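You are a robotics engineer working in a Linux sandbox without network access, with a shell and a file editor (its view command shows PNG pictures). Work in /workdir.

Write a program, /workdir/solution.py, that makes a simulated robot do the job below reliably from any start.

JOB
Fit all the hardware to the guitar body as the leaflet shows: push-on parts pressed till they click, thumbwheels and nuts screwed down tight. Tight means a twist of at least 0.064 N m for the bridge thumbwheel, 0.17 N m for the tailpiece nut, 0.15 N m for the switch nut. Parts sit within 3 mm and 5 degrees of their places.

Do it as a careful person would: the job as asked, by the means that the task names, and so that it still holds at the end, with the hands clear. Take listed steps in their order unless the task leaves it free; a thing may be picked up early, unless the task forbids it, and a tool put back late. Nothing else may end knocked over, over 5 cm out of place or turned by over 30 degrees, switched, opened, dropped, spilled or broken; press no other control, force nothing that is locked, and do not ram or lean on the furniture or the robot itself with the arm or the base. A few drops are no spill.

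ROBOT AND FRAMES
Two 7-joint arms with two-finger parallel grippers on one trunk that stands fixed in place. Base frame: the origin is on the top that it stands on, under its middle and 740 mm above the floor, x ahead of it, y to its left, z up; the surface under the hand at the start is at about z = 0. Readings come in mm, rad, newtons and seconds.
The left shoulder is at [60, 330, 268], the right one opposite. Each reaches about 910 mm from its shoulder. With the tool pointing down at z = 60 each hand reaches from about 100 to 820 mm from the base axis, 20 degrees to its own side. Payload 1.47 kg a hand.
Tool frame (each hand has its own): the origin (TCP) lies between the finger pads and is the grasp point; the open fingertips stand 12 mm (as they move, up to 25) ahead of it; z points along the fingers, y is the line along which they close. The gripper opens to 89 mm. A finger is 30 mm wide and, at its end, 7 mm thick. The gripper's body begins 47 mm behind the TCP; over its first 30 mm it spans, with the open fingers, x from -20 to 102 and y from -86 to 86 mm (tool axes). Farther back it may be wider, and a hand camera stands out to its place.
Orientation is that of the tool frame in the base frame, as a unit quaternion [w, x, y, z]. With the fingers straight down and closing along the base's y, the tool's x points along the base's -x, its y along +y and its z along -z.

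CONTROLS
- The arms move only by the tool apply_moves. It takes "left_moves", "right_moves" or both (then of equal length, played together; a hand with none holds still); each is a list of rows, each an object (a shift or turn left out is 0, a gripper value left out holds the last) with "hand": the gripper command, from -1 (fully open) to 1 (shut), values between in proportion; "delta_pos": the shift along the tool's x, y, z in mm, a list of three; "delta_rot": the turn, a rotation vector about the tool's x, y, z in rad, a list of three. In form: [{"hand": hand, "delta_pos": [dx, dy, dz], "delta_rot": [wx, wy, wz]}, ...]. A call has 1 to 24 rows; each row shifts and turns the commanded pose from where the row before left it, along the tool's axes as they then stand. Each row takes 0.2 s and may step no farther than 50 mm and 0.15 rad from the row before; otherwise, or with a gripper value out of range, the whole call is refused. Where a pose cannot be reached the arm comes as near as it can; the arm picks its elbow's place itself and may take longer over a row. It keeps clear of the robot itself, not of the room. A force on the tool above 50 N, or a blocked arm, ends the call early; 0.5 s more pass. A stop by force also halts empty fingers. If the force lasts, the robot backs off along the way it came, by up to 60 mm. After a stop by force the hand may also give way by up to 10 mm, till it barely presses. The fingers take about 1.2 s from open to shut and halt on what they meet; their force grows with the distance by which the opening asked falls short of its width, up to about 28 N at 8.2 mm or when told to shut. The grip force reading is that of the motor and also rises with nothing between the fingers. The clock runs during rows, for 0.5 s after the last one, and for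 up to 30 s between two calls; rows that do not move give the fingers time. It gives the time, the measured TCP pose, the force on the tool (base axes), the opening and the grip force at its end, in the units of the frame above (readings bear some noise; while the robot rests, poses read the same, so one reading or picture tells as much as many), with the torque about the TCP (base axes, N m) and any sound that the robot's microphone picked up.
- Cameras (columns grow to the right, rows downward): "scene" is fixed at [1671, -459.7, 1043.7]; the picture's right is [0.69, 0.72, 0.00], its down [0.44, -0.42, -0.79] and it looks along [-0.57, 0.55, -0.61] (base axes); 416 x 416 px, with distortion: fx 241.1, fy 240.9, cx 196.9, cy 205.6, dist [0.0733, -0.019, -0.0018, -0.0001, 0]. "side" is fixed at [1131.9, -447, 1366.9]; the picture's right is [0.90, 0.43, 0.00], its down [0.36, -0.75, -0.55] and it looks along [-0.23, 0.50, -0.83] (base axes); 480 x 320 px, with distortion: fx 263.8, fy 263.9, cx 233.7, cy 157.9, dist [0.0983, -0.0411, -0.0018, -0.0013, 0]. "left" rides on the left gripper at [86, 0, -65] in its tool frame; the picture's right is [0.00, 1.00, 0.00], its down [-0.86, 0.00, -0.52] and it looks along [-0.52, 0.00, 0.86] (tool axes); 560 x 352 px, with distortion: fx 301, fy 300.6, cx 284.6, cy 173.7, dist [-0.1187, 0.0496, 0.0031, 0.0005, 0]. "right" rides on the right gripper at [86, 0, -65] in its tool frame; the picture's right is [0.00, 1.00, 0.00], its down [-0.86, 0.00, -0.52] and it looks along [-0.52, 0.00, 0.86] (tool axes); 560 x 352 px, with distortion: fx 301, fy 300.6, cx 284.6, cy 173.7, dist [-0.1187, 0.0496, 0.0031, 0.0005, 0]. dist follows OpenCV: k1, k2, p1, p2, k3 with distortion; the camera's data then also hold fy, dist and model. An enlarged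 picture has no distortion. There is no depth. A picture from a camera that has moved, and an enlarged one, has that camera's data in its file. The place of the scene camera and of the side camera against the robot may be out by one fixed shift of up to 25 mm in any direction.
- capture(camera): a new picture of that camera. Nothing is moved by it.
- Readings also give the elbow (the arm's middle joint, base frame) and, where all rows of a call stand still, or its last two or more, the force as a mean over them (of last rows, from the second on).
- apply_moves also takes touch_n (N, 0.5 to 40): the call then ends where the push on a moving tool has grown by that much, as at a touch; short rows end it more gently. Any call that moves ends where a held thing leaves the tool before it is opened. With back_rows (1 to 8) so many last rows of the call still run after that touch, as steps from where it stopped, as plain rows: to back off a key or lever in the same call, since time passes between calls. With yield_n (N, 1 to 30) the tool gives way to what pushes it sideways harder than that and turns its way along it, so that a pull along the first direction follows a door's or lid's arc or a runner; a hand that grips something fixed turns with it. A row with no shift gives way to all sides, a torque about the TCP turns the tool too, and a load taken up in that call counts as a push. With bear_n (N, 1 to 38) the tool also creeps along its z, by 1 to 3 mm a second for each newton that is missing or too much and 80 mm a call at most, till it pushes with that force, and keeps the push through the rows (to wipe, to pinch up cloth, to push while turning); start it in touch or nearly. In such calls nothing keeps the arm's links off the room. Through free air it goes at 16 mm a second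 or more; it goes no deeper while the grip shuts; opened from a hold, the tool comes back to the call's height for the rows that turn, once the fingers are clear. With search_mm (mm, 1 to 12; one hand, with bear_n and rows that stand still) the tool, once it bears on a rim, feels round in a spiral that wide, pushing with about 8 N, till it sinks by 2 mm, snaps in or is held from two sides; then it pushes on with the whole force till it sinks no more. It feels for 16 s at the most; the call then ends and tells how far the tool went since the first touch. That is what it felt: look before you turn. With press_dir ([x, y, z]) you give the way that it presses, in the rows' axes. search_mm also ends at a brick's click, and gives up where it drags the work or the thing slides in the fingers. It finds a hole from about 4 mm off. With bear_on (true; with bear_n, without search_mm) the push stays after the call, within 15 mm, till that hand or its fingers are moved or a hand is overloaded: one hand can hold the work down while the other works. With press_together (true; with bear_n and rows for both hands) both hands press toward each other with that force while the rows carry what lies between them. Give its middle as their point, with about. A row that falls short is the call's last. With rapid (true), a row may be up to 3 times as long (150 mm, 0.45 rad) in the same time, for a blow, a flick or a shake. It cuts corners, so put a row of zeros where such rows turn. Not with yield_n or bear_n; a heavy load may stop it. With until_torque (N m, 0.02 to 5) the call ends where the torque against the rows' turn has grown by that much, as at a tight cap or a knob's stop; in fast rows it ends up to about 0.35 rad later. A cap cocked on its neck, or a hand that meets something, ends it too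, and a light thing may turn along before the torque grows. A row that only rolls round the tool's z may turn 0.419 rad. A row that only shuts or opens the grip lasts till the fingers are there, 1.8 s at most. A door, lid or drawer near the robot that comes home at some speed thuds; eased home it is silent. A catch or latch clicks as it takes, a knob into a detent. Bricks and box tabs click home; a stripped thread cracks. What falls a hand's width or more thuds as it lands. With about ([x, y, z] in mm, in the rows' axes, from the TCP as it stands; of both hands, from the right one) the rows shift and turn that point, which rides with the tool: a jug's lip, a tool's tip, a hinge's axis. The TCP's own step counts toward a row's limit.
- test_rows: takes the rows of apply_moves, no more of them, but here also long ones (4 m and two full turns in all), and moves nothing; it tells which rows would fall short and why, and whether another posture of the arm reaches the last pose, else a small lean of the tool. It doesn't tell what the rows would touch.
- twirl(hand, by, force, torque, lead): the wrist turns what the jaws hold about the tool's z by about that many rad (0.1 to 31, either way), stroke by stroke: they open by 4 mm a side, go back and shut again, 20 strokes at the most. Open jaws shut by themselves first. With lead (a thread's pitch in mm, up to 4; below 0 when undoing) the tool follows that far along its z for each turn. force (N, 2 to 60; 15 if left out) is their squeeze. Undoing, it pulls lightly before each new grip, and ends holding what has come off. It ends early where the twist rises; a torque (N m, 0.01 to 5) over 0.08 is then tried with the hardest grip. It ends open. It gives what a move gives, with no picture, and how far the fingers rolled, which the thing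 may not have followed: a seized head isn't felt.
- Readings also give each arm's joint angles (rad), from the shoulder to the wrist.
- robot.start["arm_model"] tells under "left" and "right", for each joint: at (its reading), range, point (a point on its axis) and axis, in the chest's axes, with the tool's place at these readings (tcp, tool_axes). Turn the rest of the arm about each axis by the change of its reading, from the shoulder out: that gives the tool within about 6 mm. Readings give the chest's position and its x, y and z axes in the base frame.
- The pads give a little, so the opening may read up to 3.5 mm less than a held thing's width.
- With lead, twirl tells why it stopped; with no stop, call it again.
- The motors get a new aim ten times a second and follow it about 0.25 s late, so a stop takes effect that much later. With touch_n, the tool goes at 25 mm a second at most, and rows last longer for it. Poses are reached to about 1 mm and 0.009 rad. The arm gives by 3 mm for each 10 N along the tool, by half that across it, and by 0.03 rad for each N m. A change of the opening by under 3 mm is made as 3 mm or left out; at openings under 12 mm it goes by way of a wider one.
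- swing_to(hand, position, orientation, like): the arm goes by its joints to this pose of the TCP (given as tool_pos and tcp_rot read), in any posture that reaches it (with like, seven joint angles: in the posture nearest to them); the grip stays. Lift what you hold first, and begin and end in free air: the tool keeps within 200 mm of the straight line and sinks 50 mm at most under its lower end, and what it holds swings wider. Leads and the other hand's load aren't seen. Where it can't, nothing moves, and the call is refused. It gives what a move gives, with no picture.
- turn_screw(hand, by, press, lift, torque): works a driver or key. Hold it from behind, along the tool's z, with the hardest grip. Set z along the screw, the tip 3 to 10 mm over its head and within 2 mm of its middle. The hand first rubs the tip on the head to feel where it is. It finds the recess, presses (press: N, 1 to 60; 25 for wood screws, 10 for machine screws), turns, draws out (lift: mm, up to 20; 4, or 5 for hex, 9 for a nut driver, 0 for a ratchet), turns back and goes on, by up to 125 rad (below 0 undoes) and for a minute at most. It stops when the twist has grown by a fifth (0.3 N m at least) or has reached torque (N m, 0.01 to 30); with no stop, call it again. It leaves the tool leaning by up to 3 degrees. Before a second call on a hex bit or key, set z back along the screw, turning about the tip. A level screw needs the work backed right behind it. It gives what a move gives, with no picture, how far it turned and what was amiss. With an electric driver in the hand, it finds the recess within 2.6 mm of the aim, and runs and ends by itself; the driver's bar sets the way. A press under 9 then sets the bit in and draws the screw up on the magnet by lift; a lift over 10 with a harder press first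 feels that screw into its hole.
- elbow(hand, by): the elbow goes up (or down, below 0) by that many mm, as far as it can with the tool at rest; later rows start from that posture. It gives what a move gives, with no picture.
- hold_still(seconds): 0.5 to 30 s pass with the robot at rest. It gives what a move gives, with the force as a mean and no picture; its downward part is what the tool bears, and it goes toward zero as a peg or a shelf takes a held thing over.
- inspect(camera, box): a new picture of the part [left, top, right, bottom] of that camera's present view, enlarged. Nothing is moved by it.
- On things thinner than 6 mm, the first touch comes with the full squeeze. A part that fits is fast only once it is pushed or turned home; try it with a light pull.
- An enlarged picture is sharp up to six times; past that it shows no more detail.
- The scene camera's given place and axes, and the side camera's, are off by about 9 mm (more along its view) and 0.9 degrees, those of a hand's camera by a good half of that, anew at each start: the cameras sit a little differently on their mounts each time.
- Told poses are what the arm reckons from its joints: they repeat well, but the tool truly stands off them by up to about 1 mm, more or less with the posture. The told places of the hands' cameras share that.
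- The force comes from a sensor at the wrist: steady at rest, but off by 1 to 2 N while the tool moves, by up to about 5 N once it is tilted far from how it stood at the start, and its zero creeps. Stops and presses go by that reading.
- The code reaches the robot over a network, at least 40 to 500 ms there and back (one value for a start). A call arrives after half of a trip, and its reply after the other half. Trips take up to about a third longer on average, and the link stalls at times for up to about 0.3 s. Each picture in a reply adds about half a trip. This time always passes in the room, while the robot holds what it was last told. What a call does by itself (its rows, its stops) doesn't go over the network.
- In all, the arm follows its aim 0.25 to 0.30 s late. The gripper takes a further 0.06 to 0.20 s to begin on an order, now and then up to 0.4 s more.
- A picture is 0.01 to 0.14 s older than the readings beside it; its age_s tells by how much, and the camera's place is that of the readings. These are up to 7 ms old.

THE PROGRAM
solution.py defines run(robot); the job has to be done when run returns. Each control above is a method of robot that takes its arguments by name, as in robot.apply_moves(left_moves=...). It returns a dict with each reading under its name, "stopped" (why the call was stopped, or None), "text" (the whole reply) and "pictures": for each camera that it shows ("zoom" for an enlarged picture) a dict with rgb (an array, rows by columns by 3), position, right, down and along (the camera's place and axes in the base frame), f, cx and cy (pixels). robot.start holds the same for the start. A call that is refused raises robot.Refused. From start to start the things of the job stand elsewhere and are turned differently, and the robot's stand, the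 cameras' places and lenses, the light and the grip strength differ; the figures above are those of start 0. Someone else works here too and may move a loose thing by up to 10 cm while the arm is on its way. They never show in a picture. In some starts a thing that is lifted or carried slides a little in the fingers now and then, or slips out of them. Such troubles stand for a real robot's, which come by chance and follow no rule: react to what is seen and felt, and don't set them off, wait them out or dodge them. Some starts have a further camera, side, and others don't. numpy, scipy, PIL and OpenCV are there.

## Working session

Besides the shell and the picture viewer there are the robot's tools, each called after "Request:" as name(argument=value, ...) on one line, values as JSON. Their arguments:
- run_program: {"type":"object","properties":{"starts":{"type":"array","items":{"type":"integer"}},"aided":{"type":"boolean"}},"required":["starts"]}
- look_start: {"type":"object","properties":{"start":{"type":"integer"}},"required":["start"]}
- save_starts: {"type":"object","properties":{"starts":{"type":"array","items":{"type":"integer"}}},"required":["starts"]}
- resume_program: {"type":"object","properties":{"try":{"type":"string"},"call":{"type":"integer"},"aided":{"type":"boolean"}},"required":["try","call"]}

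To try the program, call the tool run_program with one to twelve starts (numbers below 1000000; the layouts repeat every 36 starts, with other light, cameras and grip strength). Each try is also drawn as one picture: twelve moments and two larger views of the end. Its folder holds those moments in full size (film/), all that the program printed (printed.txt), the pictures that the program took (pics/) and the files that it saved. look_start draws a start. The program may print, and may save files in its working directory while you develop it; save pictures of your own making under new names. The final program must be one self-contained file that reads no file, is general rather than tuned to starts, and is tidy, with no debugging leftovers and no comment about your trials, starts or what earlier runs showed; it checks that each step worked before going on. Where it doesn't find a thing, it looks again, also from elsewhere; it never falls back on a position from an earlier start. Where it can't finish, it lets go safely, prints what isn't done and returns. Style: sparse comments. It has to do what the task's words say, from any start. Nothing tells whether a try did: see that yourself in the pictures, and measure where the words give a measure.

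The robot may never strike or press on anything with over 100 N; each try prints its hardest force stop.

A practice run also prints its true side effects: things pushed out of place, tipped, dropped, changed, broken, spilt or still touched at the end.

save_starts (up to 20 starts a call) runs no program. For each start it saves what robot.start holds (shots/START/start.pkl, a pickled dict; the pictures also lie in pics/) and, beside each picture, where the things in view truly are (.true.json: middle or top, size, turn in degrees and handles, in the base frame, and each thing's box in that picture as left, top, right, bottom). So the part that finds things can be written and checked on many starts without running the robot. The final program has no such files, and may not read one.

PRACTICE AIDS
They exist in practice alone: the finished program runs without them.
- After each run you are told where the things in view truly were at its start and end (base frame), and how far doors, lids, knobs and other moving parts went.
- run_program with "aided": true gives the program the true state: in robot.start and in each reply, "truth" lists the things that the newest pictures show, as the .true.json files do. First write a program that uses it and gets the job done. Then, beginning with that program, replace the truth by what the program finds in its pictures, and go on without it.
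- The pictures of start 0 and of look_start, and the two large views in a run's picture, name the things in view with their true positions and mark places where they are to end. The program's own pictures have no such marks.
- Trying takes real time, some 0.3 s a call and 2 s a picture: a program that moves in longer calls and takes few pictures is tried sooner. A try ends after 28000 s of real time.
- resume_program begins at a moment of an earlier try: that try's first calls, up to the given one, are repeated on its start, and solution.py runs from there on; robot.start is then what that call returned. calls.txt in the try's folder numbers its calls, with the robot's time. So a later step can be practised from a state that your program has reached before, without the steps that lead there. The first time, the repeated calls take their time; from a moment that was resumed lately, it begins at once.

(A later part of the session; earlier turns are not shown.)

```bash
cd /workdir && cat src/40_finding.py src/30_models.py
```

```text
# ---------------------------------------------------------------- finding things

PEG = 18
BENCH_LEVELS = (0, 8, PEG)  # the table, the boards and their pegs
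GUITAR_LEVELS = (26, TOP, 50)  # the cavities' floors, the top and the parts on it


def rough_guitar(views):
    """Where the guitar's outline best encloses what is blue-green in the views."""
    cell, votes, best = 4., [], (-1.,)
    x, y = np.meshgrid(np.arange(200, 860, cell), np.arange(-500, 500, cell))
    grid = np.dstack([x, y, np.full_like(x, TOP)])
    for view in views:
        seen = view.shows(grid.reshape(-1, 3)).reshape(x.shape)
        r, g, b = np.moveaxis(view.colours(grid) + 10, -1, 0)
        teal = np.log((g + b) / r)
        low, high = np.percentile(teal[seen], [30, 97])
        votes.append(seen * np.clip(4 * (teal - low) / (high - low) - 1.5, -1, 1))
    votes = np.mean(votes, 0).astype(np.float32)
    for yaw in np.arange(0, 2 * math.pi, 0.05):
        outline = flat(0, 0, 0, yaw)(raised(BODY, 0))[:, :2] / cell + 60
        mask = cv2.fillPoly(np.zeros((121, 121), np.float32), [outline.round().astype(np.int32)], 1)
        score = cv2.filter2D(votes, -1, 2 * mask - cv2.dilate(mask, np.ones((13, 13))), borderType=cv2.BORDER_CONSTANT)
        best = max(best, (score.max(), x.flat[score.argmax()], y.flat[score.argmax()], 0., yaw))
    return flat(*best[1:])


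def calibrate(hand, centre):
    """Finds how the camera truly sits on the hand, from the guitar seen all round and from the fingers.

    Returns the guitar's pose, or None if the pictures don't show it."""
    def mount(x):
        pose = Pose().nudged(x)
        return Pose(pose.p, pose.R * [1, 1, 1 - x[6] / 100])

    views, ends, outward = [], [], hand.azimuth(centre) + math.pi
    hand.white = np.ones(3)
    for spin, pitch, away in ((-2.4, 0, 300), (-1.2, 0, 270), (0, 0.45, 340), (2.4, 0.15, 280), (1.2, 0.3, 240)):
        hand.travel(hand.facing(centre, down(outward + spin, pitch), away))
        views.append(hand.look())
    guess = rough_guitar(views)
    sights = [(v, GUITAR, lambda x, v=v, i=i: (guess.nudged(x[:6] + x[13 + 6 * i:19 + 6 * i]), v.told @ mount(x[6:])))
              for i, v in enumerate(views)]
    spread = [15, 15, 0, 0, 0, 5] + [8, 8, 8, 1.5, 1.5, 1.5]
    x, support = fit(sights, np.zeros(43), spread + [0] * 31, (24, 16, 10, 6, 3))
    if support.mean() < 0.6:
        return None
    hand.mount = mount(x[6:])
    hand.travel(hand.eased(Pose(guess([0, -35, 220]), down(outward, 0.3))))
    for width in (20, 45, 89):
        hand.open_to(width)
        shape = finger_ends(hand.width)
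        view = hand.zoom(hand.pose(shape.P))
        ends.append((view, shape, lambda x, v=view, tool=hand.pose: (tool, v.told @ mount(x[6:]))))
        view.covers = []
    x, _ = fit(sights + ends, x, spread + [1] + [0.5, 0.5, 0.5, 0.1, 0.1, 0.1] * 5, (16, 10, 5, 3, 3))
    hand.mount, guitar = mount(x[6:]), guess.nudged(x[:6])
    beside = guitar(raised(BODY[np.abs(BODY[:, 0]) < 130] * [1, 1.25], 0))
    grey = np.concatenate([v.colours(beside[v.shows(beside)]) for v in views if v.shows(beside).any()]) + 1
    hand.white = np.median(grey / grey.mean(1, keepdims=True), 0)
    return guitar


class Chart:
    """A picture laid out on one level, with its edges sorted into eight directions."""

    CELL = 1.25

    def __init__(self, view, centre, half, z):
        self.view, self.z = view, z
        n = math.ceil(half / self.CELL)
        steps = np.arange(-n, n + 1) * self.CELL
        self.corner = np.array(centre[:2]) + steps[0]
        self.grid = np.stack([*np.meshgrid(steps + centre[0], steps + centre[1]), np.full((len(steps),) * 2, z)], -1)
        self.seen = view.shows(self.grid.reshape(-1, 3)).reshape(self.grid.shape[:2])
        smooth = cv2.GaussianBlur(view.rgb, (0, 0), max(0.3, 0.4 * view.scale(np.r_[centre[:2], z])))
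        rgb = view.pixels(view.project(self.grid), smooth)
        light = np.sqrt(rgb.mean(2) / 100 + 0.25)
        gx, gy = cv2.Sobel(rgb, -1, 1, 0) / 4, cv2.Sobel(rgb, -1, 0, 1) / 4
        xx, yy, xy = (gx * gx).sum(2), (gy * gy).sum(2), (gx * gy).sum(2)
        self.edges = (xx + yy) / (xx + yy + (20 * light) ** 2) * self.seen
        across = np.arctan2(2 * xy, xx - yy) / 2
        self.layers = np.array([cv2.GaussianBlur(self.edges * (np.cos(across - k * math.pi / 8) ** 8 - 0.27) / 0.73,
                                                 (0, 0), 0.8) for k in range(8)], np.float32)

    def cast(self, points):
        """The cells in which these points appear."""
        eye = self.view.camera.p
        level = eye + (points - eye) * (self.z - eye[2]) / (points[..., 2:] - eye[2])
        return (level[..., :2] - self.corner) / self.CELL

    def match(self, shape, pose, reach):
        """How well the shape's edges match for each shift of up to `reach` cells."""
        index = shape.visible(pose.inverse()(self.view.camera.p))
        weight = np.cumsum(shape.weight[index])
        index = index[np.searchsorted(weight, (np.arange(64) + 0.5) / 64 * weight[-1])]
        at = self.cast(pose(shape.P[index]))
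        dx, dy = (self.cast(pose(shape.P[index] + 0.1 * shape.T[index])) - at).T
        layer = np.round(np.arctan2(dx, -dy) / math.pi * 8).astype(int) % 8
        windows = np.lib.stride_tricks.sliding_window_view(self.layers, (2 * reach + 1,) * 2, (1, 2))
        j, i = (at.round().astype(int) - reach).clip(0, windows.shape[1] - 1).T
        return windows[layer, i, j].mean(0)


def matches(kind, view, centre, radius, rolls=(0,), count=3):
    """The poses round `centre`, on its level, in which the part's edges show best, with their scores."""
    chart = Chart(view, centre, radius + kind.radius + kind.height + 5, centre[2] + kind.height / 2)
    reach, found = math.ceil(radius / Chart.CELL), []
    for roll in rolls:
        rest = kind.resting(roll)
        period = 2 * math.pi if abs(math.sin(roll)) > 0.5 else kind.period
        yaws = np.linspace(0, period, max(1, math.ceil(period * max(kind.radius, 14) / 4.5)), endpoint=False)
        scores = np.array([chart.match(kind.shape, flat(*centre, yaw) @ rest, reach) for yaw in yaws])
        best = scores.max(0)
        i, j = np.nonzero((best == ndimage.maximum_filter(best, 11)) & (best > 0.2))
        for k in np.argsort(-best[i, j])[:count]:
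            shift = np.array([j[k] - reach, i[k] - reach, 0]) * Chart.CELL
            found.append((best[i[k], j[k]], flat(*(centre + shift), yaws[scores[:, i[k], j[k]].argmax()]) @ rest))
    return sorted(found, key=lambda f: -f[0])


def candidates(kind, view, centre, radius, rolls):
    """Likely poses of the part round `centre`, each with its merit by shape and colour."""
    found = []
    for _, pose in matches(kind, view, centre, radius, rolls):
        pose, support = align(kind.shape, [view], pose, [3, 3, 5, 0, 0, 0 if is_round(kind, pose) else 5], (6, 4, 3))
        support *= math.sqrt(view.share(kind.shape, pose))
        found.append((support * (0.3 + 0.7 * kind.likeness([view], pose)), pose))
    return sorted(found, key=lambda f: -f[0])


class Patch:
    """A square of one level in a picture, and what seems to lie there."""

    def __init__(self, view, centre):
        self.view, self.centre, self.found = view, centre, {}

    def candidates(self, kind, rolls=(0,)):
        if (kind, rolls) not in self.found:
            self.found[kind, rolls] = candidates(kind, self.view, self.centre, 58, rolls)
        return self.found[kind, rolls]


def sightings(kind, patches, rolls):
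    """Spots where the part may lie, with their merits; these are less where it is a piece of a larger part."""
    large = [(merit, patch.view, pose.inverse(), other.planes) for other in LARGE if other.radius > 1.3 * kind.radius
             for patch in patches for merit, pose in patch.candidates(other) if merit > 0.65]
    for patch in patches:
        eye = patch.view.camera.p
        for merit, pose in patch.candidates(kind, rolls):
            middle = pose(kind.middle)
            piece = any(hidden(back([2 * middle - eye]), back(eye), planes)[0]
                        for better, view, back, planes in large if better > merit + 0.03 and view is patch.view)
            yield merit - 0.3 * piece - 0.1 * (not upright(pose)), middle - kind.middle


def upright(pose):
    return pose.R[2, 2] > 0.8


def lying(pose):
    return abs(pose.R[2, 2]) < 0.8


def is_round(kind, pose):
    return not kind.period and not lying(pose)


def settle(kind, views, guess, levels):
    """The best fit in two views, for a guess from the first, whatever the part lies or leans on."""
    core = kind.base / 2 * Z
    eye, middle, axes = views[0].camera.p, guess(core), turn(heading(guess.R[:, 0]) * Z)
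    starts, spread = [(level, np.zeros(3)) for level in levels], [3, 3, 2, 0, 0, 0]
    if kind.period:
        broad = kind.width > 30
        leans = [0.06 * i * Y for i in range(1, 6)] + [0.18 * X] * broad
        starts += [(levels[0], way * lean) for way in (1, -1) for lean in leans]
        spread[3:] = 6 * broad, 6, 6
    elif lying(guess):
        spread[3:] = 3, 0, 15
    elif not upright(guess):
        starts += [(level, lean) for level in levels for lean in raised(circle(0.27, n=5), 0)]
        spread[3:] = 10, 10, 0
    if lying(guess):
        starts += [(level, math.pi * Z) for level in levels]
    fits = []
    for level, spin in starts:
        R = turn(axes @ spin) @ guess.R
        z = level - ((kind.points - core) @ R[2]).min()
        at = eye + (middle - eye) * (z - eye[2]) / (middle - eye)[2]
        pose, _ = align(kind.shape, views, Pose(at - R @ core, R), spread, axes=axes)
        # The arm errs a little differently at each view.
        fits.append((pose, np.mean([align(kind.shape, [view], pose, [1, 1, 0, 0, 0, 0], (6, 3))[1] for view in views])))
    pose, support = max(fits, key=lambda f: f[1] - 0.03 * (slant(f[0], guess) > 0.06))
    level = min(levels, key=lambda z: abs(z - kind.bottom(pose)))
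    rolling = lying(guess) and not kind.period
    if slant(pose, guess) < (0.3 if rolling else 0.06) and abs(level - kind.bottom(pose)) < 3.5:
        R = turn(np.cross(pose.R @ guess.R[2], Z)) @ pose.R
        pose = Pose(pose(kind.middle) - R @ kind.middle, R)
        pose = pose.shifted((level - kind.bottom(pose)) * Z)
        pose, _ = align(kind.shape, views[1:], pose, [3, 3, 0, 0, 0, spread[5]])
    return pose, support


def slant(a, b):
    """The angle between what points up in a part at two poses."""
    return math.acos(min(1., a.R[2] @ b.R[2]))


def lookalikes(kind):
    return [other for group in LOOKALIKES if kind in group for other in group if other is not kind]


def identify(kind, views, guesses, levels):
    """The part's pose if both views bear it out, better than any of its lookalikes; else None."""
    def merit(kind, guess):
        pose, support = settle(kind, views, guess, levels)
        support *= math.sqrt(max(view.share(kind.shape, pose) for view in views))
        return support * (0.55 + 0.45 * kind.likeness(views, pose)), pose

    own, pose = max((merit(kind, guess) for guess in guesses), key=lambda f: f[0] + 0.05 * upright(f[1]))
    others = [merit(k, flat(*pose(kind.middle) - k.middle, heading(pose.R[:, 0])))[0] for k in lookalikes(kind)]
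    note('identify', kind.name, round(own, 2), np.round(others, 2), pose(kind.middle), 'tilt', round(slant(pose, Pose()), 2))
    faint = kind is NUT and upright(pose)  # its sides mirror what it stands on
    return pose if own > max([0.52 if faint else 0.62] + others) else None


def washer_near(view, kind, pose):
    """The poses of the washer if it is by this part: it lies high on its peg and may overhang it."""
    found = candidates(WASHER, view, np.r_[pose.p[:2], PEG], kind.radius + 22, (0,))
    return [Pose([*washer.p[:2], PEG]) for merit, washer in found[:1] if merit > 0.7 and kind is not WASHER]


# ---------------------------------------------------------------- the guitar and its hardware (mm)

TOP = 42.
BODY = curve([176, 35.3, 164.4, 37.1, 157.9, 43.3, 159.4, 51.3, 166.4, 59.2, 184.4, 66, 200.5, 75, 208.7, 83.4,
              207, 93.3, 196.6, 105.7, 180.1, 116.2, 159.1, 124.5, 136.4, 127.2, 110, 125.1, 83.6, 119.2, 60.5, 111.5,
              37.4, 109.1, 17.6, 111.2, -2.2, 117.5, -22.1, 127.9, -45, 139.3, -71.5, 147.6, -101.2, 151.7,
              -129.1, 147.2, -151.8, 137.1, -171.6, 120.3, -188.2, 95.9, -200.3, 68.1, -206.8, 36.8, -209.3, 3.7,
              -210.1, -32.7, -205.9, -64.1, -197.6, -90.7, -183.3, -116.2, -161.9, -136.7, -138.3, -150.2,
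              -114.4, -153.8, -88, -150.1, -65.2, -142.4, -45.8, -131.4, -25.7, -120.2, -2.2, -113.2, 20.9, -111.6,
              44, -113.6, 66.9, -118.7, 93.4, -122.8, 119.9, -122.4, 142.8, -119.3, 156.9, -113, 165, -104.7,
              166.7, -95.4, 160.1, -88.1, 147.9, -76.5, 137.9, -66.7, 133.6, -58.4, 136.4, -49.1, 143, -40.8,
              151.2, -36.7, 162.8, -35.5, 176, -35.7], 420, closed=False)
PLATE = curve([-43.9, 20.7, -49.9, 20, -54.7, 16.4, -59, 12.7, -59.7, 7.4, -57.4, 1.2, -52.6, -3.7, -47.6, -6.3,
               -29.5, -12.9, -9, -19.5, 10.4, -25.1, 26.2, -29.5, 39.8, -31.9, 51.6, -32.3, 64, -31.3, 72.9, -28.8,
               76.9, -25.3, 79, -19.7, 78.8, -14.1, 76.1, -6.3, 70.4, 2.8, 62.8, 11.9, 57, 16.7, 50.1, 19.5,
               42.1, 20.7], 80, closed=False)
CAVITIES, POTS = (-26, 68), ((-158, -82), (-132, -121), (-100, -87), (-72, -122))
SWITCH = (128, 90)
GUITAR = Shape(
    [lathe((2.35, 43), (2.35, 61.7), (1.45, 63.1), at=(-76, v)) for v in (37, -37)]
    + [lathe((2.9, 43), (2.9, 63.5), (1.8, 65.2), at=(-124, v)) for v in (41, -41)]
    + [lathe((3, 44), (3, 54.3), (2, 55.8), at=pot) for pot in POTS]
    + [lathe((2.5, 50), (2.5, 55.6), (1.6, 57), at=(u, -78)) for u in (12, 92)]
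    + [lathe((5.5, 44), (5.5, 52), at=SWITCH), lathe((3.6, 52), (3.6, 58), at=SWITCH),
       lathe((2, 58), (2, 68.8), (1.27, 70), at=SWITCH)],
    [raised(oblong(w, h, at=(u, 0)), z) for u in CAVITIES for w, h, z in ((40.5, 72, 41.55), (6.8, 20.8, 26.4))]
    + [raised(circle(1.85, (u, v), 8), 26.4) for u in (120, 162) for v in (18, -18)],
    [raised(BODY, 40.73)], step=2.)


def bulk():
    """Points all over the guitar's top, its sides and its posts."""
    grid = np.mgrid[-210:210:4., -155:155:4.].reshape(2, -1).T
    top = [(u, v) for u, v in grid if cv2.pointPolygonTest(BODY.astype(np.float32), (u, v), False) > 0
           and all(abs(u - cavity) > 20 or abs(v) > 36 for cavity in CAVITIES)]
    return np.r_[raised(top, TOP - 3), prism(BODY, 10, 25), GUITAR.P[GUITAR.P[:, 2] > TOP]]


SOLID = bulk()


def bores(r, height, *places):
    """The two mouths of holes that go right through."""
    return [raised(circle(r, (x, 0))[::way], z) for x in places for z, way in ((height, 1), (0, -1))]


def row(length, y, z):
    return np.array([[x, y, z] for x in np.linspace(-length / 2, length / 2, 9)])


class Kind:
    """A sort of part. Its frame has the origin under its middle, z up and x along its length.

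    The fingers close across `width` with their tips at the height `hold`; `skin` is where its colour shows."""

    def __init__(self, name, colour, solids, loops, skin, width, hold, period=0., faces_up=2):
        self.name, self.colour, self.skin, self.width, self.hold, self.period = name, colour, skin, width, hold, period
        self.rolls = (0, math.pi / 2, math.pi)[:faces_up]
        self.shape = Shape(solids, loops, step=2. if period else 1.)
        self.points = np.concatenate(solids)
        self.planes = faces(self.points)
        self.base, self.height = solids[0][:, 2].max(), self.points[:, 2].max()
        self.radius = np.linalg.norm(self.points[:, :2], axis=1).max()
        self.middle = self.height / 2 * Z

    def resting(self, roll):
        """Its pose on a level top when rolled about its x."""
        R = turn(roll * X)
        return Pose([0, -(R @ self.middle)[1], -(self.points @ R[2]).min()], R)

    def bottom(self, pose):
        return pose(self.points)[:, 2].min()

    def likeness(self, views, pose):
        """How well the colour at that place suits it, from 0 to 1."""
        def seen_in(view):
            r, g, b = view.colours(pose(self.skin)).T + 4
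            tint = np.array([np.median(r + g + b) / 3 / view.grey, np.percentile(g / r, 25), np.median((g - b) / r)])
            return math.exp(-(((tint - tint.clip(*np.transpose(self.colour))) / [0.15, 0.07, 0.08]) ** 2).sum())

        # Glare spoils single views of metal and of black, and makes them look like cream or orange.
        return (np.mean if self.colour in (CREAM, ORANGE) else max)([seen_in(view) for view in views])


def rim(r, z):
    return raised(circle(r + 0.01), z + 0.01)


def knob(name, colour):
    body = lathe((10.95, 0), (11, 15.1), (10.85, 15.5), (10.5, 15.8), (7.4, 17.5), (3.9, 18.6), (0.3, 19))
    return Kind(name, colour, [body], [rim(3.3, 0)[::-1]], np.r_[rim(7.5, 13), rim(4, 15)], 22.7, 3.6, faces_up=3)


def pickup(name, colour):
    bobbins = [prism(oblong(70, 18.7, 9.35, (0, y)), 21, 27.3) for y in (9.5, -9.5)]
    poles = [raised(circle(2.55, (x, y), 8), 27.4) for x in range(-25, 26, 10) for y in (9.45, -9.45)]
    return Kind(name, colour, [prism(oblong(68, 36), 0, 21)] + bobbins, poles,
                np.concatenate([row(50, y, 27) for y in (-15.5, -3.5, 3.5, 15.5)]), 38.1, 18, math.pi)


# Colours, as bounds on the lightness against the surroundings, on green / red and on (green - blue) / red.
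BLACK, DARK = [(0, .45), (.65, 9), (-9, .25)], [(0, 1.), (.65, 9), (-9, .13)]
CREAM, CHROME = [(1.2, 9), (.8, 9), (-9, .25)], [(.6, 9), (.75, 9), (-9, .15)]
BRASS, ORANGE = [(.5, 9), (.68, 9), (-9, 9)], [(.3, 9), (.42, .62), (.3, 9)]
RED, MAROON, ANY = [(0, 9), (0, .4), (-9, .2)], [(0, 9), (0, .75), (-9, .12)], [(-9, 9)] * 3

WHEEL = Kind('thumbwheel', BRASS, [lathe((11.1, 0), (10.75, 7.5))], bores(2.8, 7.5, 0), rim(7, 7.4), 22.5, 2)
NUT = Kind('tailpiece nut', CHROME, [lathe((11.05, 0), (11.2, 9.9), (9, 13.1), (4.6, 15.2), (0.3, 16))],
           [rim(9, 13.1), rim(3.3, 0)[::-1]], np.r_[rim(7, 13), rim(4, 14)], 22.7, 2.5, faces_up=3)
COLLAR = Kind('switch nut', DARK, [lathe((12.15, 0), (12.2, 7.9))], bores(6.05, 7.9, 0), rim(9, 7.8), 24.3, 2.3)
WASHER = Kind('switch washer', CREAM, [lathe((17.4, 0), (17.4, 2))], bores(6.1, 2, 0), rim(13, 2), 34.8, -3, faces_up=1)
TIP = Kind('switch tip', RED, [lathe((5.3, 0), (6.2, 2.7), (6.2, 15.2), (4.45, 19.1), (0.3, 19.4))],
           [rim(2.4, 0)[::-1]], np.r_[rim(2.5, 7), rim(2.5, 13)], 12.2, 8, faces_up=3)
HOLDER = Kind('holder', DARK, [lathe((9.9, 0), (9.9, 4.3))], bores(6.5, 4.3, 0), rim(8.2, 4), 20, 1)
TAILPIECE = Kind('tailpiece', DARK, [prism(oblong(103.1, 18.4, 8.8), 0, 13.3)], bores(4.1, 13.3, -41, 41),
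                 row(64, 0, 12), 18.7, 3.6, math.pi)
SADDLES = [prism(oblong(8.5, 6.5, at=(x, 0)), 10.2, 14.6) for x in np.linspace(-26, 26, 6)]
BRIDGE = Kind('bridge', ANY, [prism(oblong(89.3, 13.6, 5.3), 0, 10.2)] + SADDLES,
              bores(3.1, 10.2, -37, 37) + [raised(oblong(61, 9.3), 10.21)], row(60, 0, 6), 13.9, 3, math.pi)
RING = Kind('pickup ring', CREAM, [prism(oblong(91.7, 49.9, 3.3), 0, 7.75)],
            [raised(oblong(71.4, 39.5), 7.75), raised(oblong(71.4, 39.5)[::-1], 0)],
            raised(oblong(82, 44.7, 4), 7.5), 49.9, 2, math.pi, faces_up=1)
GUARD = Kind('pickguard', MAROON, [prism(PLATE, 0, 3.7)], bores(3.15, 3.7, -40, 40),
             np.r_[row(90, 10, 3), row(60, -6, 3) + 20 * X], 53, -5, 2 * math.pi, faces_up=1)
BLACK_KNOB, ORANGE_KNOB = knob('black knob', BLACK), knob('orange knob', ORANGE)
BLACK_PICKUP, CREAM_PICKUP = pickup('black pickup', DARK), pickup('cream pickup', CREAM)
LOOKALIKES = ((WHEEL, NUT, COLLAR, BLACK_KNOB, ORANGE_KNOB, HOLDER), (TAILPIECE, BRIDGE), (BLACK_PICKUP, CREAM_PICKUP))
LARGE = (TAILPIECE, BRIDGE, RING, GUARD, BLACK_PICKUP, CREAM_PICKUP)


class Seat:
    """A part's place on the guitar, and the heights of its underside where it meets its post,
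    where it comes to rest on it and where it is home."""

    def __init__(self, kind, at, meets, rests, home, torque=0., clicks=False):
        self.kind, self.torque, self.clicks = kind, torque, clicks
        self.meets, self.rests, self.home = meets, rests, home
        self.pose = flat(*at, home, math.pi / 2 if kind.period == math.pi else 0)


LEAFLET = ([Seat(WHEEL, (-76, v), 63.1, 45.7, 42.6, torque=0.09) for v in (37, -37)]
           + [Seat(TAILPIECE, (-124, 0), 65.2, 42.4, 42.4)]
           + [Seat(NUT, (-124, v), 65.2, 60.3, 55.5, torque=0.22) for v in (41, -41)]
           + [Seat(BRIDGE, (-76, 0), 63.1, 51.2, 51.2)]
           + [Seat(kind, (u, 0), TOP, 27.5, 26.3, clicks=True)
              for kind, u in zip((CREAM_PICKUP, BLACK_PICKUP), CAVITIES)]
           + [Seat(RING, (u, 0), 53.6, 43.3, 41.9, clicks=True) for u in CAVITIES]
           + [Seat(GUARD, (52, -78), 57, 52, 50, clicks=True), Seat(WASHER, SWITCH, 70, 53, 42.2),
              Seat(COLLAR, SWITCH, 70, 50.4, 44.3, torque=0.2), Seat(TIP, SWITCH, 70, 67, 60.3, clicks=True)]
           + [Seat(kind, pot, 55.8, 47, 44.6, clicks=True)
              for kind, pot in zip([BLACK_KNOB] * 2 + [ORANGE_KNOB] * 2, POTS)])
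```

```bash
cd /workdir && cat pic.py | head -40; grep -n "^ *#12[4-9]\|^ *#13[0-2]\|^ *#9[5-9]\|^ *#10[0-3]" runs/031_start160/out.txt | cut -c1-200; cat src/20_hand.py
```

```text
#!/usr/bin/env python3
# pic.py RUN cols scale n n a-b ... : pictures by Spy number
exec(open('/workdir/dev/off.py').read())
run=os.path.basename(glob.glob(f'/workdir/runs/*{sys.argv[1]}*')[0]) if (os:=__import__('os')) else 0
L=load(run); sel=[]
for a in sys.argv[4:]:
    lo,hi=(map(int,a.split('-')) if '-' in a else (int(a),int(a))); sel+=[p for p in L if lo<=p['n']<=hi]
ims=[]
for p in sel:
    im=(255*(p['rgb'][:,:,::-1]/p['white'][::-1]/255).clip(0,1)**.7).astype(np.uint8).copy() if 'white' in p else p['rgb'][:,:,::-1].copy()
    im=cv2.resize(im,(560,352)); cv2.putText(im,str(p['n']),(3,22),0,.8,(0,255,255),2); ims.append(im)
mont(ims,'/workdir/tmp/a.png',int(sys.argv[2]),float(sys.argv[3]))
79:  #95 t=224 apply_moves l  p=[519.4, 315.7, 35.3] F=[0.0, 0.2, 0.7] Mz=0.0 w=22.0 g=28.4 e=532/-0.0  
80:  #96 t=226 apply_moves l  p=[519.4, 315.6, 114.0] F=[0.1, -0.1, 0.0] Mz=0.0 w=22.0 g=28.6 e=552/-0.0  
81:  #97 t=228 apply_moves l  p=[539.8, 77.6, 115.3] F=[0.1, -0.1, 0.2] Mz=0.01 w=0.0 g=22.9 e=522/0.2 STOP:row 7 the held thing left the tool 
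83:  #98 t=229 apply_moves l  p=[539.1, 77.5, 164.7] F=[0.2, 0.3, 0.3] Mz=-0.02 w=0.0 g=22.9 e=533/0.2  
84:  #99 t=231 swing_to l {'position': [380.0, 430.0, 260.0]} p=[379.9, 430.8, 259.7] F=[0.3, -0.1, 0.3] Mz=0.0 w=0.0 g=22.6 e=552/-0.0  
85:  #100 t=233 swing_to r {'position': [500.9632089619757, 44.58218226280348, 207.36089507153696]} p=[500.8, 46.1, 207.5] F=[1.3, 0.3, 0.2] Mz=0.05 w=88.7 g=0.0 e=552/0.0  
86:  #101 t=234 apply_moves r  p=[501.5, 43.6, 207.2] F=[1.8, 0.0, 0.2] Mz=0.06 w=88.7 g=0.0 e=553/0.0  
87:#102 above [(0.5, array([531.,  77.,  48.])), (0.41, array([516.,  79.,  50.])), (0.26, array([529.,  63.,  54.]))]
88:#102 grip own 0.15 crowd 4.03 clash 1.73 strain 0.04 roll 0.85
89:  #103 t=236 apply_moves r  p=[501.5, 43.6, 207.0] F=[1.8, 0.1, 0.2] Mz=0.06 w=32.9 g=0.0 e=553/0.0  
112:#124 identify thumbwheel 0.32 [0.29 0.25 0.23 0.16 0.27] [501.83  61.04  61.1 ] tilt 1.57
113:#124 lead thumbwheel [536.93 141.08   7.54] 0.68
114:  #125 t=271 apply_moves r  p=[500.4, 63.2, 164.9] F=[0.5, -0.2, -0.7] Mz=-0.01 w=32.9 g=0.1 e=507/0.1  
115:  #126 t=273 swing_to r {'position': [380.0, -430.0, 260.0]} p=[380.1, -430.0, 259.4] F=[0.5, -0.2, -0.7] Mz=-0.02 w=32.9 g=0.1 e=552/-0.0  
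116:  #127 t=275 swing_to l {'position': [489.45247869322566, 159.887928208309, 172.89827636123135]} p=[489.5, 160.0, 172.5] F=[0.3, 0.1, -0.1] Mz=-0.01 w=0.0 g=22.7 e=566/0.0  
117:#128 above [(0.43, array([552., 132.,  -2.])), (0.28, array([537., 126.,  23.])), (0.26, array([524., 149.,  19.]))]
118:#128 grip own 0.6 crowd 4.73 clash 9.88 strain 0.01 roll 0.36
119:  #129 t=278 apply_moves l  p=[489.7, 160.3, 172.9] F=[0.2, 0.0, 0.0] Mz=-0.01 w=31.9 g=0.0 e=566/0.0  
120:  #130 t=279 swing_to l {'position': [551.8294745023146, 132.39129882694024, 165.0]} p=[552.4, 132.6, 165.5] F=[-0.1, -0.1, 0.3] Mz=-0.01 w=31.9 g=0.0 e=537/0.0  
121:  #131 t=280 apply_moves l  p=[551.7, 131.8, 112.9] F=[0.0, 0.1, 0.0] Mz=0.0 w=31.9 g=0.0 e=528/0.0  
122:#132 identify thumbwheel 0.43 [0.27 0.28 0.22 0.3  0.3 ] [548.33 134.61  61.1 ] tilt 1.57
123:#132 lead thumbwheel [466.55 310.98  13.42] 0.66


# ---------------------------------------------------------------- hands

DOWN = np.diag([-1., 1., -1.])
CAMERA = Pose([86, 0, -65], np.array([[0, 1, 0], [-.8565, 0, -.5162], [-.5162, 0, .8565]]).T)
BULK = np.array([[x, y, z] for x, y, z in ((-20, 86, -47), (60, 86, -47), (115, 25, -70), (0, 60, -250), (-50, 0, -250))
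                 for y in (y, -y)])
GIVE = np.array([[0.45, 0, 0.25], [0, 0.4, 0], [0.25, 0, 0.77]])  # mm / N: outward, across, up
WRIST, REACH, CRUISE = -247 * Z, 595, 165


class Trouble(Exception):
    pass


def down(yaw, pitch=0.):
    """Fingers down, the camera on the side opposite to `yaw`; `pitch` raises the camera."""
    return turn(yaw * Z) @ turn(pitch * Y) @ DOWN


def plumb(pose):
    """Fingers down, closing along the same line as at that pose."""
    return down(heading(pose.R[:, 1]) - math.pi / 2)


def tip_depth(width):
    """How far the fingertips stand ahead of the TCP at this opening."""
    return float(np.interp(width, [0, 12, 24, 35, 45, 56, 67, 78, 89],
                           [24, 24.6, 24.7, 24.2, 23.3, 21.6, 19.1, 16, 12]))


def finger_ends(width):
    """The edges of the pads and shells at the ends of both fingers, in the tool's frame."""
    end = tip_depth(width)
    layers = [(oblong(29, 100, 2.4, (0, end - 50.7)), (0, 2)), (oblong(31, 100, 2.2, (0, end - 50)), (2, 7))]
    return Shape([np.array([[x, side * (width / 2 + y), z] for x, z in outline for y in span])
                  for side in (1, -1) for outline, span in layers], step=0.7, keep=lambda p: p[2] > end - 14)


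def finger(side, width):
    """The faces of a body round one whole finger, in the tool's frame."""
    return faces([[x, side * (width / 2 + y), tip_depth(width) - back] for x in (15.5, -15.5)
                  for y, back in ((0, 0), (7, 0), (14, 12), (0, 70), (22, 70))])


class Hand:
    def __init__(self, robot, name):
        self.robot, self.name = robot, name
        self.side = 1 if name == 'left' else -1
        self.model = {k: np.array(v) for k, v in robot.start['arm_model'][name].items()}
        self.chest = Pose(robot.start['chest position'], np.array(robot.start['chest axes']).T)
        self.shoulder = self.chest(self.model['point'][0])
        self.mount, self.white, self.heard = Pose(), np.ones(3), False
        self.load, self.held, self.span, self.zero = None, Pose(), 0., np.zeros(3)
        self.read(robot.start)
        self.lens = self.look()

    def read(self, reply):
        w, x, y, z = reply[self.name + '_tcp_rot']
        self.pose = Pose(reply[self.name + '_tool_pos'], Rotation.from_quat([x, y, z, w]).as_matrix())
        self.force, self.moment = np.array(reply[self.name + '_wrist_force']), np.array(reply[self.name + '_moment'])
        self.joints = np.array(reply[self.name + '_joint angles'])
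        self.width = reply[self.name + '_grip_width']
        self.heard |= 'snap' in reply['text'] or 'click' in reply['text']
        return reply['stopped']

    def azimuth(self, point):
        return heading(np.subtract(point, self.shoulder))

    def roll(self, pose):
        """The wrist's angle from the middle of its range, for a tool that points roughly down."""
        return wrap(heading(pose.R[:, 0] + np.cross(Z, pose.R[:, 1])) - self.azimuth(pose.p))

    def stretch(self, pose):
        """The distance from the shoulder to the wrist joint."""
        d = (pose(WRIST) - self.shoulder) @ pose.R
        return math.hypot(d[2], math.hypot(d[0], d[1]) - 76)

    def reaches(self, point):
        return self.stretch(Pose([*point[:2], 90], DOWN)) < REACH

    def strain(self, pose):
        """How awkward the pose is for the wrist and the elbow, and how near to the leaflet's stand."""
        roll = abs(self.roll(pose))
        x, y, z = pose(BULK).T
        stand = np.minimum(345 - 0.36 * z - x, 280 - np.abs(y + 20)).clip(0).max()
        stand += max(0, math.hypot(*pose.R[:2, 2]) - 0.5) * max(0, 510 - pose(WRIST)[0])  # a low forearm
        return 0.05 * roll ** 2 + 30 * max(0, roll - 2.6) + max(0, self.stretch(pose) - REACH) / 10 + stand / 20

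    def eased(self, pose):
        """The pose, drawn toward the shoulder as far as a bent elbow needs."""
        while self.stretch(pose) > REACH:
            pose = pose.shifted(5 * unit(self.shoulder - pose(WRIST)))
        return pose

    def posture(self, pose):
        """Joint angles that reach the pose with the elbow up, and by how many mm they miss it."""
        m = self.model

        def error(q):
            tool = Pose(m['tcp'], m['tool_axes'].T)
            for i in reversed(range(7)):
                R = turn(unit(m['axis'][i]) * (q[i] - m['at'][i]))
                tool = Pose(m['point'][i] - R @ m['point'][i], R) @ tool
            tool = self.chest @ tool
            return np.r_[tool.p - pose.p, 200 * turn_vector(tool.R @ pose.R.T), 3 * q[2], q[4]]

        low, high = m['range'].T + [[0.1], [-0.1]]
        best = min((least_squares(error, [-self.azimuth(pose.p), 0, 0, 1.8, 0, 1.3, q], bounds=(low, high), max_nfev=40)
                    for q in (-2, 0, 2)), key=lambda s: s.cost)
        return best.x.tolist(), np.linalg.norm(best.fun[:6])

    def rows(self, rows, **options):
        return self.read(self.robot.apply_moves(**{self.name + '_moves': rows}, **options))

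    def go(self, *poses, step=40., **options):
        """Straight through the poses; returns why it stopped short, if it did."""
        rows, last = [], self.pose
        for pose in poses:
            spin = turn_vector(last.R.T @ pose.R)
            n = max(1, math.ceil(distance(pose.p, last.p) / step), math.ceil(np.linalg.norm(spin) / 0.145))
            for i in range(n):
                shift = (pose.p - last.p) @ last.R @ turn(spin * i / n) / n
                rows.append({'delta_pos': shift.tolist(), 'delta_rot': (spin / n).tolist()})
            last = pose
        for i in range(0, len(rows), 24):
            stopped = self.rows(rows[i:i + 24], **options)
            if stopped:
                return stopped

    def rise(self, by):
        goal = self.pose.shifted(by * Z)
        if self.go(goal) and not self.load:
            self.go(goal)

    def glide(self, goal):
        """Straight to the pose, with the wrist turning the way that keeps it within its range."""
        start = self.pose
        spin = self.roll(goal) + self.azimuth(goal.p) - self.roll(start) - self.azimuth(start.p)
        lean = turn_vector(turn(-spin * Z) @ goal.R @ start.R.T)
        n = max(1, math.ceil(distance(goal.p, start.p) / 39), math.ceil(math.hypot(spin, np.linalg.norm(lean)) / 0.135))
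        stopped = self.go(*(Pose(start.p + s * (goal.p - start.p), turn(s * spin * Z) @ turn(s * lean) @ start.R)
                            for s in np.arange(1, n + 1) / n))
        if stopped or apart(self.pose, goal) > 12:
            raise Trouble(f'the {self.name} hand was stopped on its way ({stopped})')

    def feel(self, goal, step=1.5):
        """Gently to the pose, or as far as a touch; returns whether it touched."""
        self.zero = self.force
        return self.go(goal, step=step, touch_n=4)

    def bear(self, force):
        """Pushes straight down with that force: the arm gives sideways too, and would drag the work."""
        axes = turn(self.azimuth(self.pose.p) * Z)
        for _ in range(4):
            excess = self.force - self.zero - force * Z
            if np.linalg.norm(excess) < 2:
                return
            shift = 0.85 * axes @ GIVE @ axes.T @ excess
            n = math.ceil(np.linalg.norm(shift) / 3)
            self.rows([{'delta_pos': (shift @ self.pose.R / n).tolist()}] * n + [{}])

    def free_side(self):
        """Toward the other finger from the one that stands on something."""
        self.bear(0)
        rest = self.moment
        self.bear(9)
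        way = np.sign((self.moment - rest) @ self.pose.R[:, 0])
        note('free side', (self.moment - rest) @ self.pose.R)
        self.bear(0)
        return way * self.pose.R[:, 1]

    def travel(self, goal):
        """Up, across by the joints, and down."""
        if distance(self.pose.p[:2], goal.p[:2]) > 60 or apart(Pose(goal.p, self.pose.R), goal) > 40:
            if self.pose.p[2] < CRUISE - 5:
                self.rise(CRUISE - self.pose.p[2])
            self.swing(Pose([*goal.p[:2], max(goal.p[2], CRUISE)], goal.R))
        if apart(self.pose, goal) > 2:
            self.go(goal)
        if apart(self.pose, goal) > 5:
            raise Trouble(f'the {self.name} hand was stopped on its way')

    def swing(self, goal):
        x, y, z, w = Rotation.from_matrix(goal.R).as_quat().tolist()
        try:
            self.read(self.robot.swing_to(hand=self.name, position=goal.p.tolist(), orientation=[w, x, y, z],
                                          like=self.posture(goal)[0]))
        except self.robot.Refused:
            raise Trouble(f'the {self.name} hand finds no way to {goal.p.round()}')

    def open_to(self, width):
        self.rows([{'hand': float(np.clip(1 - width / 44.5, -1, 1))}])

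    def shut(self):
        self.rows([{'hand': 1.}])

    def view(self, picture):
        return View(picture, self.mount, [(self.pose, finger(side, self.width), 1.5) for side in (1, -1)], self.white)

    def look(self):
        return self.view(self.robot.capture(camera=self.name)['pictures'][self.name])

    def zoom(self, points, margin=6.):
        """An enlarged picture of the points, with that many mm of room around them."""
        lens = self.lens
        lens.camera = self.pose @ CAMERA @ self.mount
        points = np.reshape(points, (-1, 3))
        uv = lens.project(points)
        low, high = uv.min(0), uv.max(0)
        scale = lens.scale(points.mean(0))
        half = (high - low) / 2 + margin * scale
        half = np.clip((half / lens.size).max(), scale / 8, None).clip(1 / 12, 0.49) * lens.size
        centre = np.clip((low + high) / 2, half, lens.size - half)
        box = np.r_[centre - half, centre + half].round().astype(int).tolist()
        return self.view(self.robot.inspect(camera=self.name, box=box)['pictures']['zoom'])

    def park(self):
        spot = Pose([380, 430 * self.side, 260], down(math.pi + 0.3 * self.side))
        if apart(self.pose, spot) > 20:
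            self.travel(spot)

    def facing(self, point, R, away):
        """The tool's pose that has the point in the middle of the picture, that far away."""
        return self.eased(Pose(point - R @ CAMERA([0, -0.1 * away, away]), R))


def apart(a, b):
    return distance(a.p, b.p) + 100 * np.linalg.norm(turn_vector(a.R.T @ b.R))
```

```bash
cd /workdir && export OMP_NUM_THREADS=1 && ./pic.py 031_start160 3 1 101-114 127-132
```

```text
(no output)
```

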